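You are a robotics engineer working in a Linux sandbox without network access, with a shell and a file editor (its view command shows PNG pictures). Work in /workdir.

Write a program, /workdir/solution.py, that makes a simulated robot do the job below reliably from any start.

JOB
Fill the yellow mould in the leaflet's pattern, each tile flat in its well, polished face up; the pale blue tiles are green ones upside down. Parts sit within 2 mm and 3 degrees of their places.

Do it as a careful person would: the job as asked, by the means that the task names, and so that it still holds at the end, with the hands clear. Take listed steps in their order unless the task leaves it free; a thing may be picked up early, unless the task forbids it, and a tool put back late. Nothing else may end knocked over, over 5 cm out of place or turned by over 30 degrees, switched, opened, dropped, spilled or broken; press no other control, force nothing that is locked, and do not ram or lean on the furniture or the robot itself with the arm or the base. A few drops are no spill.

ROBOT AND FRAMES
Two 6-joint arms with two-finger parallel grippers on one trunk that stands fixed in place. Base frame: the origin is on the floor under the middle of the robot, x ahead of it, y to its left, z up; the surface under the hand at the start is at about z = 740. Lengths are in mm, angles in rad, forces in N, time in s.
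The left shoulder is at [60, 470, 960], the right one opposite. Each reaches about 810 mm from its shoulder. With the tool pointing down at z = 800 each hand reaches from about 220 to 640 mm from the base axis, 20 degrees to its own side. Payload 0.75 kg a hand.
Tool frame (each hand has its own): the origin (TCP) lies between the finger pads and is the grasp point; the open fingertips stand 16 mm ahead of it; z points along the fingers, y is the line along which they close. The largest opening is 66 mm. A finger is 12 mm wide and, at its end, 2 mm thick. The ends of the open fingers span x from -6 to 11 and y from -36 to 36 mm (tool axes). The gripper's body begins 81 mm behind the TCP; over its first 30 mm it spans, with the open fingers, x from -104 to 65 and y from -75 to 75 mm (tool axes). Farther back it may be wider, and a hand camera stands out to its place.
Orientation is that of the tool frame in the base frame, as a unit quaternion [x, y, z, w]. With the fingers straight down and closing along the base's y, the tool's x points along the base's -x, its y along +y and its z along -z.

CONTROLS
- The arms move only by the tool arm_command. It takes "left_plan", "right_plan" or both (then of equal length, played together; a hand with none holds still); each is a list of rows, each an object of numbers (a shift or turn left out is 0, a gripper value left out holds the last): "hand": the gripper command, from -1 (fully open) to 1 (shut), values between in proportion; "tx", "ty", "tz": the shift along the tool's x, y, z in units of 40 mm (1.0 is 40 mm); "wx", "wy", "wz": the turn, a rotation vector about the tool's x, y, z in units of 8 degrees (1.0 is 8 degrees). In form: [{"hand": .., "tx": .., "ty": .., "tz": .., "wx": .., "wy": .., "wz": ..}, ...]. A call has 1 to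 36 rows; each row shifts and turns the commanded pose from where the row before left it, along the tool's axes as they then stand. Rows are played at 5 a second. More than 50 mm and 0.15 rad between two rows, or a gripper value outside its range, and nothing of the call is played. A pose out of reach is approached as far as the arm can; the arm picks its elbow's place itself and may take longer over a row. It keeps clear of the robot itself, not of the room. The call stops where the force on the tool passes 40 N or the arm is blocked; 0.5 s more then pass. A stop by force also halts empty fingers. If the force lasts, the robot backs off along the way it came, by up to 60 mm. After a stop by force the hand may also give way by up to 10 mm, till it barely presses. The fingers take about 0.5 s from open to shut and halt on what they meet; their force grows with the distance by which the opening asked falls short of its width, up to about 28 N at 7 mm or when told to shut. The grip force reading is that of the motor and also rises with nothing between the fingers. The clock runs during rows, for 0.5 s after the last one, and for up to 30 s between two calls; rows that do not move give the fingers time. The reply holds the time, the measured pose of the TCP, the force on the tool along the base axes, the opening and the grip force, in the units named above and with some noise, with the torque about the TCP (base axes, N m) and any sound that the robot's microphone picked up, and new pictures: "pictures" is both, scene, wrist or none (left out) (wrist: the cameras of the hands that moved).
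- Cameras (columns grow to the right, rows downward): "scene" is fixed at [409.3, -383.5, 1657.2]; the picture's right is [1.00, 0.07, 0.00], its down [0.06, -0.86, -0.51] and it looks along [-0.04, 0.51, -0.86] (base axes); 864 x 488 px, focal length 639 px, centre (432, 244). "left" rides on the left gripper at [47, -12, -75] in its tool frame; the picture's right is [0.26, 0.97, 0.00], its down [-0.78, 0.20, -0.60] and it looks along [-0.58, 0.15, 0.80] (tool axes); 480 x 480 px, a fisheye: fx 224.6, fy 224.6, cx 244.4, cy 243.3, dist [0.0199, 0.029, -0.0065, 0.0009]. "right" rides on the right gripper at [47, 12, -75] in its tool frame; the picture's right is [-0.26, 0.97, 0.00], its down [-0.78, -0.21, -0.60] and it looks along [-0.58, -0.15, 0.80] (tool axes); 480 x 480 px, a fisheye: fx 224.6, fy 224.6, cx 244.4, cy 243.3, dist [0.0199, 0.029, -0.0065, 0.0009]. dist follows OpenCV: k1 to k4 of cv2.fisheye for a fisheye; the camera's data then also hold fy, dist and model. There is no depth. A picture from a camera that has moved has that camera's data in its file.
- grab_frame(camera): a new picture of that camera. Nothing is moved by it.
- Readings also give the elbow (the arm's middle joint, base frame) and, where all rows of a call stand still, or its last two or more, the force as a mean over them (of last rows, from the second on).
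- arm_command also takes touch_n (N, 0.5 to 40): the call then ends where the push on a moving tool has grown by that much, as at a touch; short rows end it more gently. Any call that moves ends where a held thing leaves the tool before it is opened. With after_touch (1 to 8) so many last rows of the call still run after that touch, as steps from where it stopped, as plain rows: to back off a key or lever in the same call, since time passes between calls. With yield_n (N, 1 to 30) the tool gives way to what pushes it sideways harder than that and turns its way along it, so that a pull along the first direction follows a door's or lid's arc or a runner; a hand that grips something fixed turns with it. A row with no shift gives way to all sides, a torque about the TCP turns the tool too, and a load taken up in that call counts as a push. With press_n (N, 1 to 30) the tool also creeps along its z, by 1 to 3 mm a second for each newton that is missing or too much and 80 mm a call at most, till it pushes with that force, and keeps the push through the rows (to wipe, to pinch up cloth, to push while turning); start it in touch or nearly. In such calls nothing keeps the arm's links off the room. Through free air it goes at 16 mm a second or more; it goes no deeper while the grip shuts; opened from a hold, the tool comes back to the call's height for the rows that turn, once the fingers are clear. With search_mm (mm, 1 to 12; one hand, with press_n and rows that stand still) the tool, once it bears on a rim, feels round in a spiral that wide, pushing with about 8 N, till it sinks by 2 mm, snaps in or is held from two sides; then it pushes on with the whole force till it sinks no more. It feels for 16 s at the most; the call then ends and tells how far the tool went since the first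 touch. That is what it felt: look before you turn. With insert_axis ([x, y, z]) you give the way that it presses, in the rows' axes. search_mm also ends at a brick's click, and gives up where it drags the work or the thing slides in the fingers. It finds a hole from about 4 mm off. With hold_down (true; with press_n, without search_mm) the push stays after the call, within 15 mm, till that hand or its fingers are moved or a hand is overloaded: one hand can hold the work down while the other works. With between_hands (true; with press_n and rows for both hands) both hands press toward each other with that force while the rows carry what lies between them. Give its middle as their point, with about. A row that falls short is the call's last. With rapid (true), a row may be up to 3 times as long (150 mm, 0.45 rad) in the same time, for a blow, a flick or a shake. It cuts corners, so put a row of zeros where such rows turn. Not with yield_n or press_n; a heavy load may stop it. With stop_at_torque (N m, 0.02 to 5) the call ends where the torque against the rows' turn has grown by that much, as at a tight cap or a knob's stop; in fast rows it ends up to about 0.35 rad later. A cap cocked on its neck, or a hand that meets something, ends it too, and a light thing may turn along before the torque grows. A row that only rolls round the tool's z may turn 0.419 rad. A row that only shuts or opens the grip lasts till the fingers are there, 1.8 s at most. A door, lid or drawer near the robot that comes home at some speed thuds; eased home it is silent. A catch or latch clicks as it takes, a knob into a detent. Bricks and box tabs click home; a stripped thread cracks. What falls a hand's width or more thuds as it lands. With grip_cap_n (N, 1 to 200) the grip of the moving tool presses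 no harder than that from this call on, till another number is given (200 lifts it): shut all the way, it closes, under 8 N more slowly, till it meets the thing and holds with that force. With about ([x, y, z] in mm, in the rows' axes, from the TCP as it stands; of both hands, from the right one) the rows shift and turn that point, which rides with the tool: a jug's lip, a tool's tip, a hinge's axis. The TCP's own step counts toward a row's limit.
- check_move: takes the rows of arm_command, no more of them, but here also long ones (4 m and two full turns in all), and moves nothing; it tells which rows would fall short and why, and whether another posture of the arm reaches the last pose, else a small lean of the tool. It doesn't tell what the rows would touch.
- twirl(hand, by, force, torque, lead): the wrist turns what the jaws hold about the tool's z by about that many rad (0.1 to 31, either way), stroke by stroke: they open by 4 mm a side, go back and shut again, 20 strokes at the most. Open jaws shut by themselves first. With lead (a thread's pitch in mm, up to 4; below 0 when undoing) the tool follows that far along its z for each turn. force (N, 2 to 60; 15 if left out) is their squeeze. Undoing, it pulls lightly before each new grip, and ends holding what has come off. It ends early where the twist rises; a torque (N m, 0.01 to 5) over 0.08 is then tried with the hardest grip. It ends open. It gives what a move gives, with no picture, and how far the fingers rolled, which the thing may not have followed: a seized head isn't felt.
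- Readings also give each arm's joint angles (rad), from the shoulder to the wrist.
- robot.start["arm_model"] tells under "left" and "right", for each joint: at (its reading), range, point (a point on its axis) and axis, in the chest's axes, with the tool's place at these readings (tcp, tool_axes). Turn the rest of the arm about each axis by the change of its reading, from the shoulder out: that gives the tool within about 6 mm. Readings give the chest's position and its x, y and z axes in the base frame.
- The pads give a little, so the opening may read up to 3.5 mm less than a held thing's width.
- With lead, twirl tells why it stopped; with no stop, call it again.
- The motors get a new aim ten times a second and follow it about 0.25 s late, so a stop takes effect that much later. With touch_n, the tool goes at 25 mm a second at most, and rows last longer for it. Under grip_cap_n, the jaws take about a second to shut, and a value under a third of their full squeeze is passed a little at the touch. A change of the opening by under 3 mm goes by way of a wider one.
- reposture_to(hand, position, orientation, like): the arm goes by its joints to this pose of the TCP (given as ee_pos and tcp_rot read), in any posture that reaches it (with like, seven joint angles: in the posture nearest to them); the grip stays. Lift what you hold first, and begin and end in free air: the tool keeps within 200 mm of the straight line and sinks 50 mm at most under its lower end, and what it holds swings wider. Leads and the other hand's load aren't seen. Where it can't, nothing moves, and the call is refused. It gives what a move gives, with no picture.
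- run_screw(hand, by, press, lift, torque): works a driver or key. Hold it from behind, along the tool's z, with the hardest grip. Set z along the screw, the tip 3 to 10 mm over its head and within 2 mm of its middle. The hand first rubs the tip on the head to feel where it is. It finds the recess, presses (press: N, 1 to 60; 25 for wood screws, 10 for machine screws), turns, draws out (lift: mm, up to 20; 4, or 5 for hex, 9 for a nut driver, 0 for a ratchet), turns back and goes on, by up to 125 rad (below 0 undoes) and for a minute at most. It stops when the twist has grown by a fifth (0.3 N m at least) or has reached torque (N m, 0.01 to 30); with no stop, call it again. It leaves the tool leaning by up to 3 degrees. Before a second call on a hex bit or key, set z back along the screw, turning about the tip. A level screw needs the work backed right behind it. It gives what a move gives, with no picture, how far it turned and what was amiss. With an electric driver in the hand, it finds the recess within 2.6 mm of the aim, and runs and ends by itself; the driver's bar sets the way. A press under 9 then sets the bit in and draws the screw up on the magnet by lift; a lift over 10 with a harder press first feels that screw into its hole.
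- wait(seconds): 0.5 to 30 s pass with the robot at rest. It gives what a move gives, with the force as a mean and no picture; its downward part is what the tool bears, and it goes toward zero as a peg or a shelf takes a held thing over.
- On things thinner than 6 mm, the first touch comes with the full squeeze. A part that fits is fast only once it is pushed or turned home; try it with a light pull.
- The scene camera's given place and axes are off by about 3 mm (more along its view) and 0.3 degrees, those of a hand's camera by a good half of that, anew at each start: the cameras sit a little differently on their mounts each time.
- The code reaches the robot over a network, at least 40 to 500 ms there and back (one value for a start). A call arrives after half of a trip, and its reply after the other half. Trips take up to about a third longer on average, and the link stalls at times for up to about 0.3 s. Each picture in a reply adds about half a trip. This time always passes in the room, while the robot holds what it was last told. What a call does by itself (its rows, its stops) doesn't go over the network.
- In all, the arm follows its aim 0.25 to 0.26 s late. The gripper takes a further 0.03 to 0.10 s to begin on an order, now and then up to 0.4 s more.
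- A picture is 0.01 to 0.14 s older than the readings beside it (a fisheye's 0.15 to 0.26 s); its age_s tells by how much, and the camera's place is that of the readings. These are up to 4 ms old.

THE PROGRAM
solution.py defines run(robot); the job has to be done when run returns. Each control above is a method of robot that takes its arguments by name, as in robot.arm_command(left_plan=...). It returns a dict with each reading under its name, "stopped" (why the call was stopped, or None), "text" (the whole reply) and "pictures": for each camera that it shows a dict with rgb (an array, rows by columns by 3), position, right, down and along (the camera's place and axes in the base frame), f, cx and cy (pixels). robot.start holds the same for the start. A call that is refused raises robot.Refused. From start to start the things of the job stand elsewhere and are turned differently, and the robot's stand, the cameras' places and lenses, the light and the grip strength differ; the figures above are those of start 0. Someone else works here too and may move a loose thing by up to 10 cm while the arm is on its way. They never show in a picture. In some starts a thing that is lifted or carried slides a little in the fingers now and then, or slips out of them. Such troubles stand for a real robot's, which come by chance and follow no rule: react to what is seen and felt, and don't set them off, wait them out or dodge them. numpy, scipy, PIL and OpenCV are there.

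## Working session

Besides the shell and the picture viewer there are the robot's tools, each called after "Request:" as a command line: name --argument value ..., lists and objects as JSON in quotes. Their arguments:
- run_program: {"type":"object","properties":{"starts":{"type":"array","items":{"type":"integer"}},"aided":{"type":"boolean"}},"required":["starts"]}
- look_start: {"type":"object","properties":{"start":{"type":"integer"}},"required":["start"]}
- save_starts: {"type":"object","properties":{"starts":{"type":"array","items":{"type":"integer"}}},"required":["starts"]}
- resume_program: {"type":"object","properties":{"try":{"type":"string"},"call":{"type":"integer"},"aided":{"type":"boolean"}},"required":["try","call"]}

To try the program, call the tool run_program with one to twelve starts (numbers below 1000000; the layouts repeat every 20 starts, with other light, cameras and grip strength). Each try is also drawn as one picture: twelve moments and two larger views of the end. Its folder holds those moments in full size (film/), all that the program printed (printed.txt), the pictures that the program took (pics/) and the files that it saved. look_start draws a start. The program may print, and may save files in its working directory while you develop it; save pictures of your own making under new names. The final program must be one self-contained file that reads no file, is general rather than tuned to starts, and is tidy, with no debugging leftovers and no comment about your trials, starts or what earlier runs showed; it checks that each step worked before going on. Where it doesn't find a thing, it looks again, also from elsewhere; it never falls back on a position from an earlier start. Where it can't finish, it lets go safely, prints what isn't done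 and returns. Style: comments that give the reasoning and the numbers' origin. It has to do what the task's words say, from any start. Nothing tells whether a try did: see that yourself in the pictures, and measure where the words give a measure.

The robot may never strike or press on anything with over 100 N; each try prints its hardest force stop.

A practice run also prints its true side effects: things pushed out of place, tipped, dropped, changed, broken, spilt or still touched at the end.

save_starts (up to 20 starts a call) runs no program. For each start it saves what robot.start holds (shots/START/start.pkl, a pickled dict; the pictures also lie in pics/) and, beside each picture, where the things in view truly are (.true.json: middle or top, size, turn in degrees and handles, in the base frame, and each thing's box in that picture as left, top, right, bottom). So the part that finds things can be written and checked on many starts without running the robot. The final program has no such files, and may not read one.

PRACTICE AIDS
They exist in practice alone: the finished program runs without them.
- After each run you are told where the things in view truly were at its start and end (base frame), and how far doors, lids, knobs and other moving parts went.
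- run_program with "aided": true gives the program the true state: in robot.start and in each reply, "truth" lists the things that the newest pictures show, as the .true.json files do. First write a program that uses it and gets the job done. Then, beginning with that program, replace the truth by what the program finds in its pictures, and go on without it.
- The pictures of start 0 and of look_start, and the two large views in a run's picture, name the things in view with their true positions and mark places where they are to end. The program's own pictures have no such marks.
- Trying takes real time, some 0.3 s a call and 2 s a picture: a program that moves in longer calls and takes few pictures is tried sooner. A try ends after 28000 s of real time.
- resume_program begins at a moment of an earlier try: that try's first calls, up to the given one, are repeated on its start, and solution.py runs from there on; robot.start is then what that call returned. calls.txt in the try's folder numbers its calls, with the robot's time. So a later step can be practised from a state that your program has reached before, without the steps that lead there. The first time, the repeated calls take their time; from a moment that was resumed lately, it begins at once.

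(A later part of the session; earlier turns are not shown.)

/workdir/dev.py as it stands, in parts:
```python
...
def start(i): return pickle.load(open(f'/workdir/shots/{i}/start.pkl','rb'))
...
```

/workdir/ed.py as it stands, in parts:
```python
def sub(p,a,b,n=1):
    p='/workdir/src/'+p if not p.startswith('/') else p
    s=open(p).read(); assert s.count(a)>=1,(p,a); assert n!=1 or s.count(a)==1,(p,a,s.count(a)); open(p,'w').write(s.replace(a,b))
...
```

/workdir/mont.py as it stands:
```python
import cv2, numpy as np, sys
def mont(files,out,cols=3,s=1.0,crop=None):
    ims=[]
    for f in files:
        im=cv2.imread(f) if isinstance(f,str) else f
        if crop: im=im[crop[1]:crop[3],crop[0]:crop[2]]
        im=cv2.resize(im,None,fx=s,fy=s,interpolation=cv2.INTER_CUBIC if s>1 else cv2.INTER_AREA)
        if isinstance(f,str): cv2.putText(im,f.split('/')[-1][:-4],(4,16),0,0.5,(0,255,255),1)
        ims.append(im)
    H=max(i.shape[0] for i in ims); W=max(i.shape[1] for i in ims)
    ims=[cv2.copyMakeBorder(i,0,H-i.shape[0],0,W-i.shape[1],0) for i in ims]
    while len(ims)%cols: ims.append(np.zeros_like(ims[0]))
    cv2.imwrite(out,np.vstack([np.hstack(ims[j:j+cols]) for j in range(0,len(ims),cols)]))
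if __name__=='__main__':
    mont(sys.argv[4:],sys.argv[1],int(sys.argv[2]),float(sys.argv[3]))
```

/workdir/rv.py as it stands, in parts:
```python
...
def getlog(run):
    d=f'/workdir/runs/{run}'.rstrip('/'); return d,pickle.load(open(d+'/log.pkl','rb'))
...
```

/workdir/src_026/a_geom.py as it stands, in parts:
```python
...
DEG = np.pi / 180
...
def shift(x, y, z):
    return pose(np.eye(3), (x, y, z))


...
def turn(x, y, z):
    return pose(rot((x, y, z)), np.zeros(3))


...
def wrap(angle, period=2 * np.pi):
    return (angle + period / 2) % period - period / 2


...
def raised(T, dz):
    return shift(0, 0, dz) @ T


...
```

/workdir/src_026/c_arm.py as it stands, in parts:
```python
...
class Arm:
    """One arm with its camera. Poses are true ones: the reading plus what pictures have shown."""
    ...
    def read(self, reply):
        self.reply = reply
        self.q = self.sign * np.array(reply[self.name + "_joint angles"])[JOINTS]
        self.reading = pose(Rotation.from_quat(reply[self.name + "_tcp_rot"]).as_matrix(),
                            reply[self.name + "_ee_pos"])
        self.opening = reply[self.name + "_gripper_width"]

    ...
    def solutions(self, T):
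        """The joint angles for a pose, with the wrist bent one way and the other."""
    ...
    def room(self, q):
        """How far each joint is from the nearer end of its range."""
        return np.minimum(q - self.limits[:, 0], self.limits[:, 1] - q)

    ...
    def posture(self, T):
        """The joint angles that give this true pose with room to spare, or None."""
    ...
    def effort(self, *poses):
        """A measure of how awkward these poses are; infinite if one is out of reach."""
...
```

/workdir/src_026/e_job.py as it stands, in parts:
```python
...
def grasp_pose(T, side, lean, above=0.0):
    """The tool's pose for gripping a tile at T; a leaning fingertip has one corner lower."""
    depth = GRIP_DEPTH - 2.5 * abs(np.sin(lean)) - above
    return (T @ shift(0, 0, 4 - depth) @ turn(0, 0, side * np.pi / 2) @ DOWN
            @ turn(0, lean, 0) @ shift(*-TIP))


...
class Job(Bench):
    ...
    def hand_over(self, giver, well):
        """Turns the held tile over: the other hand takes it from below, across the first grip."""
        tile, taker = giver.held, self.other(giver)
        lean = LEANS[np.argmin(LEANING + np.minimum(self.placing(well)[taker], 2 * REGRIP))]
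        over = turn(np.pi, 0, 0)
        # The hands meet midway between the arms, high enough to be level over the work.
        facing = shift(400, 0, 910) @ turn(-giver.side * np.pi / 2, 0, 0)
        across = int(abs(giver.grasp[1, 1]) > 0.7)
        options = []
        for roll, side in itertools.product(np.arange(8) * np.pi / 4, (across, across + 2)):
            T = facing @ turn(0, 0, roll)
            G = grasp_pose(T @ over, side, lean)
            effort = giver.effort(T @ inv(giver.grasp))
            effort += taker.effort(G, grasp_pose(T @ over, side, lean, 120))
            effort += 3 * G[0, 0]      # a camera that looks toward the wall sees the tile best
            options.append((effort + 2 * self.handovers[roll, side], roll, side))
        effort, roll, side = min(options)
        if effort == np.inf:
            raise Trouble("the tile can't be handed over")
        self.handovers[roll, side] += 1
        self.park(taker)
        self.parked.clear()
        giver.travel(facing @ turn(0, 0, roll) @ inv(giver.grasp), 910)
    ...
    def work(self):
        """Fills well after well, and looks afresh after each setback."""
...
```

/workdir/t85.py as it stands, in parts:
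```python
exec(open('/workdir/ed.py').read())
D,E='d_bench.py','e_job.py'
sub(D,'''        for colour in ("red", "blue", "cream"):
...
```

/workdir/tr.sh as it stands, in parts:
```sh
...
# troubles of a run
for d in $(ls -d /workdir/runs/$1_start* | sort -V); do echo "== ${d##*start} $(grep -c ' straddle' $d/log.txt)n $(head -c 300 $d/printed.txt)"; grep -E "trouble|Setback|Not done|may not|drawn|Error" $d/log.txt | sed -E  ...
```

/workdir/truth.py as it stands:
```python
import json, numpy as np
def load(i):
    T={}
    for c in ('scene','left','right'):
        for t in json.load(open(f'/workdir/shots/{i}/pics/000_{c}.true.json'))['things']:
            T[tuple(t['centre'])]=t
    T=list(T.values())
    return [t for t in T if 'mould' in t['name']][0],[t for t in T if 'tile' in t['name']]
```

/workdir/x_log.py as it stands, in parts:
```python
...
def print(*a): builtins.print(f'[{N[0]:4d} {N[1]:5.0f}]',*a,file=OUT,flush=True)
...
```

View /workdir/runs/027_start163/film.png

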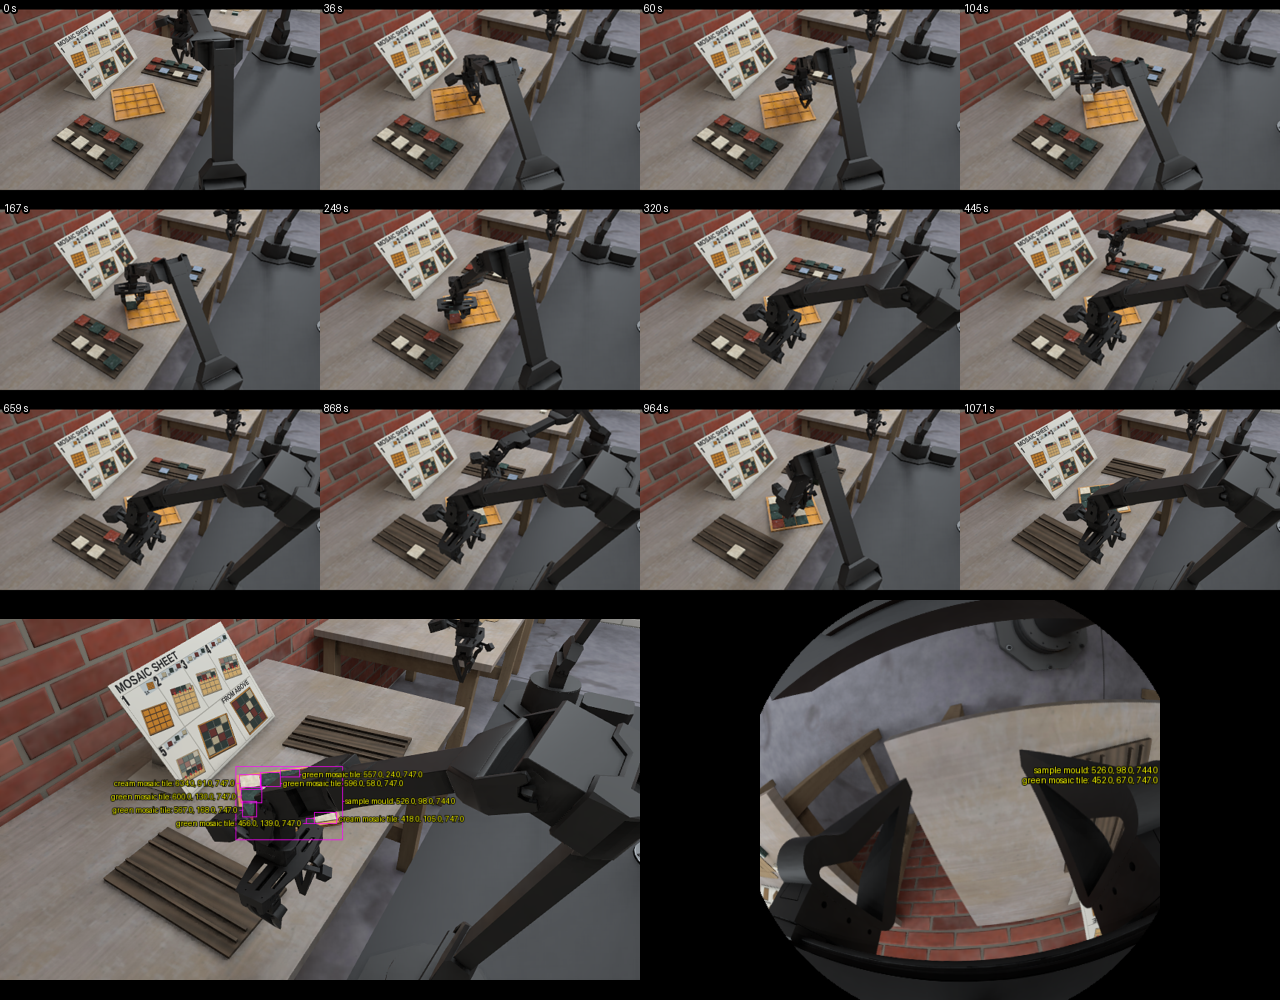

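```bash
cd /workdir && awk -F'[][]' '{split($2,a," "); if (a[1]>=222 && a[1]<=330) print}' runs/027_start108/log.txt | grep -v "step\|scan" | cut -c1-190 | head -110
```

```text
[ 223   508]     match blue  30 1.00 [-1.9  0.8 -0.0] [ 0.7 -0.0 -0.5]
[ 223   508]   grip
[ 226   512]     match blue  0 0.68 [-0.1 -0.7  0.2] [ 0.2 -0.1 -0.2]
[ 227   514]   gripped 46.7 depth 4.8
[ 228   516]   hand_over
[ 229   519] STOPPED stopped in row 8 (right hand): the held thing left the tool; the commanded pose is now the measured one
[ 229   519]   restart [  -6.3   -2.5  -99.9  -65.7 -150.7  201.7]
[ 229   519] Setback: stopped in row 8 (right hand): the held thing left the tool; the commanded pose is now the measured one
[ 229   519]   recover
[ 233   525]   survey
[ 236   532]     match mould  60 0.77 [-1.7 -2.7 -0.1] [ 0.2  0.1 -0.4]
[ 238   537]     match rack  60 0.98 [-0.6  0.3 -0.1] [-0.0  0.1  0.0]
[ 241   544]     match rack  60 0.99 [ 0.3 -1.1 -0.0] [-0.0 -0.2 -0.2]
[ 241   544]   loose 9 [('c', 343, 497, 760.0), ('b', 263, 408, 760.0), ('b', 308, -180, 760.0), ('b', 477, -108, 760.0), ('g', 390, -186, 760.0), ('r', 560, -120, 760.0), ('c', 502, 500, 76
[ 241   544] (2, 3) green blue False right 0
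[ 241   544]   pick
[ 243   563]     match blue  30 1.00 [-4.1  5.6 -0.8] [ 0.7 -0.1 -0.7]
[ 243   563]   grip
[ 245   565]     match blue  0 1.00 [ 0.3 -1.0 -0.0] [ 0.3 -0.1 -0.2]
[ 246   567]   gripped 47.2 depth 5.0
[ 247   568]   hand_over
[ 250   579]     match blue held 0 0.94 [-0.8  0.2  0.4] [-0.5  0.6  0.3]
[ 250   579] Setback: out of reach
[ 250   579]   recover
[ 256   593]     match blue held 0 0.86 [-0.1  0.4  0.3] [-1.1 -0.3  0.0]
[ 256   593]     match mould  60 0.77 [ 2.3 -0.1  3.0] [ 0.5 -0.2  0.6]
[ 256   593]    state [  43.3 -160.2] h 179.6 [  9.5  -0.6 -76.0] depth 5.1
[ 256   593]   set_down
[ 258   600]     match blue held 0 0.80 [ 0.0 -0.1  0.1] [-0.7 -0.7  0.4]
[ 258   600]     match rack  20 0.97 [-3.0  7.0 -0.5] [ 2.2 -0.1  0.1]
[ 262   607]   let_go
[ 264   610]   survey
[ 267   618]     match mould  60 0.76 [-2.0 -0.5 -0.0] [ 0.0 -0.0 -0.6]
[ 269   623]     match rack  60 0.99 [ 0.7 -0.2  0.3] [-0.0 -0.1 -0.1]
[ 272   631]     match rack  60 0.99 [ 2.0 -4.8  0.3] [ 0.0 -0.1 -0.2]
[ 272   631]   loose 9 [('c', 343, 496, 760.0), ('g', 389, -184, 760.0), ('b', 264, 408, 760.0), ('b', 397, -93, 760.0), ('b', 477, -106, 760.0), ('r', 559, -118, 760.0), ('b', 320, -85, 760
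[ 272   631] (2, 3) green blue False right 0
[ 272   631]   pick
[ 274   648]     match blue  30 1.00 [-3.0 -2.5 -1.1] [ 0.1  0.0 -0.7]
[ 274   648]   grip
[ 276   650]     match blue  0 1.00 [ 0.1 -0.2  0.6] [ 0.1 -0.1 -0.0]
[ 281   656]     match blue  0 1.00 [-0.0 -0.2  0.1] [ 0.1 -0.1 -0.1]
[ 282   658]   gripped 47.1 depth 4.1
[ 283   660]   hand_over
[ 285   666]     match blue held 0 0.79 [-0.1 -0.8 -0.4] [-0.6  0.1  0.1]
[ 285   666] Setback: out of reach
[ 285   666]   recover
[ 291   679]     match mould  60 0.81 [ 1.1 -2.5 -0.3] [-0.0 -0.1  0.2]
[ 291   679]   hand_over
[ 293   686]     match blue held 0 0.85 [-0.5 -0.5  0.7] [ 0.6 -0.3 -0.1]
[ 296   694]     match shaded  40 0.69 [-3.3 16.6  0.5] [-1.0  0.1  2.0]
[ 296   694]   grip
[ 301   701]     match shaded  0 0.87 [-1.3  0.7 -1.5] [-0.6  0.1  1.2]
[ 302   704]   gripped 47.1 depth 5.0
[ 302   704]   let_go
[ 305   708]   insert
[ 309   718]     match mould  30 0.90 [0.2 5.5 0.4] [ 0.0 -0.0  0.1]
[ 309   718]    state [-2.4 -6.9] h 68.4 [-0.2  0.2  0.1] depth 4.9
[ 312   724]     match mould  0 0.91 [0.5 0.7 0.0] [-0.1 -0.1  0.1]
[ 312   724]    state [-1.8 -4.0] h 4.3 [-0.0  0.1 -0.0] depth 4.9
[ 315   728]     match green held 0 0.80 [-0.9  0.2  1.0] [-0.2  0.2 -0.4]
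[ 315   728]     match mould  0 0.93 [-0.9  0.4 -0.2] [-0.0 -0.1  0.2]
[ 315   728]    state [0.8 0.2] h -1.6 [-0.5 -0.1 -0.3] depth 5.9
[ 315   728]   let_go
[ 319   734]     match mould  10 0.73 [-0.2 -1.8 -1.5] [ 0.5 -0.6  0.2]
[ 319   734]   misfit [0 0] 1.11
[ 319   734] (1, 0) green green False right -15
[ 319   734]   pick
[ 322   754]     match green  30 1.00 [-2.4 -2.4  0.4] [ 0.2  0.1 -1.1]
[ 322   754]   grip
[ 325   758]     match green  0 0.88 [-0.0  0.1  0.0] [ 0.1  0.1 -0.1]
[ 326   760]   gripped 47.0 depth 5.5
[ 327   762]   insert
[ 330   766]     match mould  30 0.81 [-1.2 -4.7  1.9] [ 1.4 -0.7 -0.6]
[ 330   766]    state [2.5 1.8] h 69.0 [-1.7  0.3  0.6] depth 5.4
```

```bash
cd /workdir && cat runs/02[3-7]_start*/log.txt | grep -E "Setback|trouble" | sed -E 's/^\[[^]]*\] *//; s/stopped in row [0-9]+ //; s/; the commanded.*//; s/(trouble|Setback): //; s/\((left|right) hand\)//; s/[0-9]+/N/g' | cut -c1-80 | sort | uniq -c | sort -rn; grep -l "Setback: out of reach\|trouble: out of reach" runs/0[12]*/log.txt
export OMP_NUM_THREADS=1; cat dev.py | head -60; ls shots/8
```

```text
     38 : the held thing left the tool
     16 there is no free place for the tile
      9 the tile isn't seen
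      9 the tile has slid up between the fingers
      3 the mould isn't seen
      2 the well is out of reach
      2 something is in the hand's way
      2 out of reach
      1 the tile in the fingers isn't seen
      1 the mould has been moved
      1 no cream tile can be brought to the next well
runs/016_start6/log.txt
runs/021_start66/log.txt
runs/021_start71/log.txt
runs/027_start108/log.txt
import pickle, json, glob, sys, time
for f in sorted(glob.glob('/workdir/src/[a-y]_*.py')): exec(compile(open(f).read(),f,'exec'))
np.set_printoptions(precision=2, suppress=True, linewidth=170)
from mont import mont
from truth import load
def start(i): return pickle.load(open(f'/workdir/shots/{i}/start.pkl','rb'))
def loadpic(f):
    d=json.load(open(f[:-4]+'.json')); d['rgb']=cv2.imread(f)[...,::-1].copy(); return Picture(d)

def overlay(pic,things,s=2,tiles=()):
    im=pic.rgb[...,::-1]*(0.6+0.4*pic.usable[...,None]); im=cv2.resize(im.astype(np.uint8),None,fx=s,fy=s,interpolation=cv2.INTER_CUBIC)
    for t in things:
        r=outline(t,apply(inv(t.T),pic.T[:3,3])); P=apply(t.T,r[:,:3]); k=~hidden(P,pic.T[:3,3],[x for x in tiles if x is not t])
        for u in pic.pixels(P[k]): cv2.circle(im,tuple(int(((a+.5)*s-.5)*16) for a in u),10,(255,255,0),-1,cv2.LINE_AA,4)
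    return im
def logpic(e,s=0):
    p=Picture(start(s)['pictures'][e['arm']]); p.rgb=e['rgb'].astype(np.float32); p.T=e['cam']; p.table=e['table']; p.hide_gripper(e['mount'],e['opening']); return p
def crop(pic,thing,z=4,r=85,things=None,gain=1.0,tiles=()):
    u=pic.pixels(thing.T[:3,3]); im=overlay(pic,things if things is not None else [thing],z,tiles)
    im=cv2.copyMakeBorder(im,r*z,r*z,r*z,r*z,0); x,y=(np.clip(u,0,479)*z).astype(int)
    return np.clip(im[y:y+2*r*z,x:x+2*r*z]*float(gain),0,255).astype(np.uint8)
pics
start.pkl
```

```bash
cd /workdir && export OMP_NUM_THREADS=1; cat > t88.py <<'E'
exec(open('/workdir/rv.py').read())
class R: pass
d,L=getlog('027_start108')
r=R(); r.start=start(8); arms={n:Arm(r,n) for n in('left','right')}
print(arms['left'].limits.T)
for n in (250,285,293):
    e=[e for e in L if e['k']=='match' and e['n']==n and e['held']][-1]
    T=e['after']@turn(np.pi,0,0); a=arms['left']
    print(n,T[:3,3],T[:3,2],T[:3,0])
    for side in range(4):
      for lean in (0,-15*DEG):
        for ab in (110,0):
          G=grasp_pose(T,side,lean,ab); q=wrap(a.solutions(G)[0])
          if ab: print('  ',side,round(lean/DEG),ab,q,'room',a.room(q),a.posture(G) is not None, round(G[0,0],2))
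E
python3 t88.py; grep -B8 "Setback: out of reach\|trouble: out of reach" runs/021_start66/log.txt runs/021_start71/log.txt | grep -v step | cut -c1-150
```

```text
[[-3.05 -1.82  0.03 -3.05 -1.83 -3.05]
 [ 3.05  1.22  3.11  3.05  2.2   3.05]]
250 [394.92  -0.66 906.52] [-0.01  1.   -0.02] [-0.7   0.01  0.71]
   0 0 110 [-0.41  0.62  2.04 -1.95  1.4  -2.8 ] room [2.64 0.6  1.06 1.1  0.8  0.25] True 0.7
   0 -15 110 [-0.39  0.8   1.85 -1.85  1.65 -2.83] room [2.67 0.43 1.26 1.21 0.55 0.22] True 0.68
   1 0 110 [-0.41  0.63  2.03 -1.95  1.39  1.9 ] room [2.65 0.6  1.08 1.11 0.8  1.16] True -0.71
   1 -15 110 [-0.47  0.71  2.12 -2.26  1.57  2.09] room [2.58 0.52 0.98 0.79 0.63 0.97] True -0.68
   2 0 110 [-0.41  0.64  2.02 -1.95  1.4   0.34] room [2.65 0.58 1.08 1.1  0.8  2.72] False -0.7
   2 -15 110 [-0.47  0.46  2.18 -2.1   1.12  0.36] room [2.58 0.76 0.93 0.96 1.08 2.7 ] True -0.68
   3 0 110 [-0.41  0.63  2.04 -1.96  1.4  -1.22] room [2.64 0.59 1.07 1.1  0.8  1.83] False 0.71
   3 -15 110 [-0.38  0.59  1.9  -1.63  1.31 -1.47] room [2.67 0.63 1.21 1.43 0.88 1.58] True 0.69
285 [397.36  -1.37 907.93] [-0.01  1.   -0.01] [ 0.7  -0.   -0.71]
   0 0 110 [-0.41  0.64  2.02 -1.95  1.39  0.33] room [2.65 0.59 1.09 1.11 0.81 2.73] False -0.7
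   0 -15 110 [-0.47  0.46  2.17 -2.09  1.11  0.35] room [2.58 0.76 0.94 0.96 1.09 2.71] True -0.68
   1 0 110 [-0.41  0.63  2.03 -1.95  1.39 -1.23] room [2.64 0.59 1.07 1.1  0.8  1.82] False 0.71
   1 -15 110 [-0.38  0.59  1.89 -1.63  1.31 -1.48] room [2.67 0.63 1.22 1.43 0.89 1.57] True 0.69
   2 0 110 [-0.41  0.62  2.04 -1.95  1.39 -2.81] room [2.64 0.61 1.07 1.1  0.81 0.24] True 0.7
   2 -15 110 [-0.39  0.79  1.84 -1.85  1.64 -2.84] room [2.67 0.43 1.27 1.21 0.55 0.21] True 0.68
   3 0 110 [-0.41  0.62  2.02 -1.95  1.39  1.89] room [2.65 0.6  1.09 1.11 0.81 1.17] True -0.71
   3 -15 110 [-0.47  0.7   2.12 -2.26  1.56  2.08] room [2.58 0.52 0.99 0.79 0.64 0.97] True -0.68
293 [403.48   1.72 916.06] [0.01 1.   0.02] [-0.7   0.02 -0.72]
   0 0 110 [-0.39  0.59  2.01 -1.9   1.36 -1.28] room [2.66 0.63 1.1  1.16 0.84 1.77] True 0.7
   0 -15 110 [-0.37  0.56  1.85 -1.57  1.3  -1.54] room [2.68 0.66 1.26 1.49 0.9  1.51] True 0.67
   1 0 110 [-0.39  0.58  2.01 -1.89  1.36 -2.87] room [2.66 0.64 1.1  1.16 0.84 0.19] True 0.72
   1 -15 110 [-0.37  0.76  1.81 -1.8   1.62 -2.89] room [2.69 0.46 1.29 1.25 0.58 0.16] True 0.69
   2 0 110 [-0.39  0.59  1.99 -1.89  1.36  1.84] room [2.67 0.64 1.12 1.17 0.84 1.22] True -0.7
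   2 -15 110 [-0.44  0.66  2.1  -2.21  1.51  2.05] room [2.61 0.57 1.   0.84 0.69 1.01] True -0.68
   3 0 110 [-0.39  0.6   1.99 -1.89  1.36  0.28] room [2.67 0.62 1.12 1.16 0.84 2.78] True -0.72
   3 -15 110 [-0.45  0.42  2.14 -2.02  1.07  0.29] room [2.61 0.8  0.97 1.04 1.13 2.76] True -0.69
runs/021_start66/log.txt-[ 351   674]    state [0.2 0.1] h -4.5 [-0.5 -0.6 -0.0] depth 5.5
runs/021_start66/log.txt-[ 351   674]   let_go
runs/021_start66/log.txt-[ 355   678]     match mould  10 0.98 [ 0.4 -0.0 -0.1] [-0.1 -0.0 -0.2]
runs/021_start66/log.txt-[ 355   678]   misfit [0 0] 1.11
runs/021_start66/log.txt-[ 355   678] (2, 2) red red False left 10
runs/021_start66/log.txt-[ 355   678]   pick
runs/021_start66/log.txt:[ 355   678] trouble: out of reach
--
runs/021_start71/log.txt-[ 282   517]     match blue  0 0.82 [-0.4 -0.5  0.5] [ 0.1 -0.1  0.1]
runs/021_start71/log.txt-[ 283   519]   gripped 47.1 depth 2.7
runs/021_start71/log.txt-[ 284   521]   hand_over
runs/021_start71/log.txt-[ 287   530]     match blue held 0 0.74 [-0.9 -3.4 -0.8] [0.4 0.2 0.3]
runs/021_start71/log.txt:[ 287   530] trouble: out of reach
```

```bash
cd /workdir && python3 - <<'E'
exec(open('/workdir/ed.py').read())
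sub('e_job.py','''        # The hands meet midway between the arms, high enough to be level over the work.
        facing = shift(400, 0, 910) @ turn(-giver.side * np.pi / 2, 0, 0)
''','''        # The hands meet midway between the arms, high enough to be level over the work even if
        # the tile arrives 15 mm too low.
        facing = shift(400, 0, 925) @ turn(-giver.side * np.pi / 2, 0, 0)
''')
sub('e_job.py','''            effort += taker.effort(G, grasp_pose(T @ over, side, lean, 120))
''','''            effort += taker.effort(raised(G, -15), grasp_pose(T @ over, side, lean, 120))
''')
E
grep -n "def hand_over" -A36 src/e_job.py; awk 'length>100' src/*.py; python3 build.py x_log.py e9.py; rm -f log.txt
```

```text
445:    def hand_over(self, giver, well):
446-        """Turns the held tile over: the other hand takes it from below, across the first grip."""
447-        tile, taker = giver.held, self.other(giver)
448-        lean = LEANS[np.argmin(LEANING + np.minimum(self.placing(well)[taker], 2 * REGRIP))]
449-        over = turn(np.pi, 0, 0)
450-        # The hands meet midway between the arms, high enough to be level over the work even if
451-        # the tile arrives 15 mm too low.
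452-        facing = shift(400, 0, 925) @ turn(-giver.side * np.pi / 2, 0, 0)
453-        across = int(abs(giver.grasp[1, 1]) > 0.7)
454-        options = []
455-        for roll, side in itertools.product(np.arange(8) * np.pi / 4, (across, across + 2)):
456-            T = facing @ turn(0, 0, roll)
457-            G = grasp_pose(T @ over, side, lean)
458-            effort = giver.effort(T @ inv(giver.grasp))
459-            effort += taker.effort(raised(G, -15), grasp_pose(T @ over, side, lean, 120))
460-            effort += 3 * G[0, 0]      # a camera that looks toward the wall sees the tile best
461-            options.append((effort + 2 * self.handovers[roll, side], roll, side))
462-        effort, roll, side = min(options)
463-        if effort == np.inf:
464-            raise Trouble("the tile can't be handed over")
465-        self.handovers[roll, side] += 1
466-        self.park(taker)
467-        self.parked.clear()
468-        giver.travel(facing @ turn(0, 0, roll) @ inv(giver.grasp), 910)
469-        self.look(giver)
470-        turned = Thing("shaded", tile.T @ over)
471-        turned.level = None
472-        taker.travel(grasp_pose(turned.T, side, lean, 110), 910, grip_for(66))
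473-        taker.step(grasp_pose(turned.T, side, lean, 55))
474-        self.sight(taker, turned, 40)
475-        self.grip(taker, turned, side, lean)
476-        turned.colour = "green"    # this is checked before it goes in
477-        self.let_go(giver, 60 * tile.T[:3, 2])
478-        taker.step(shift(*60 * turned.T[:3, 2]) @ taker.pose)
479-
480-    def plan(self, well):
481-        """The way to this well: (tile, arm, lean, where to put it down for a new grip or None).
```

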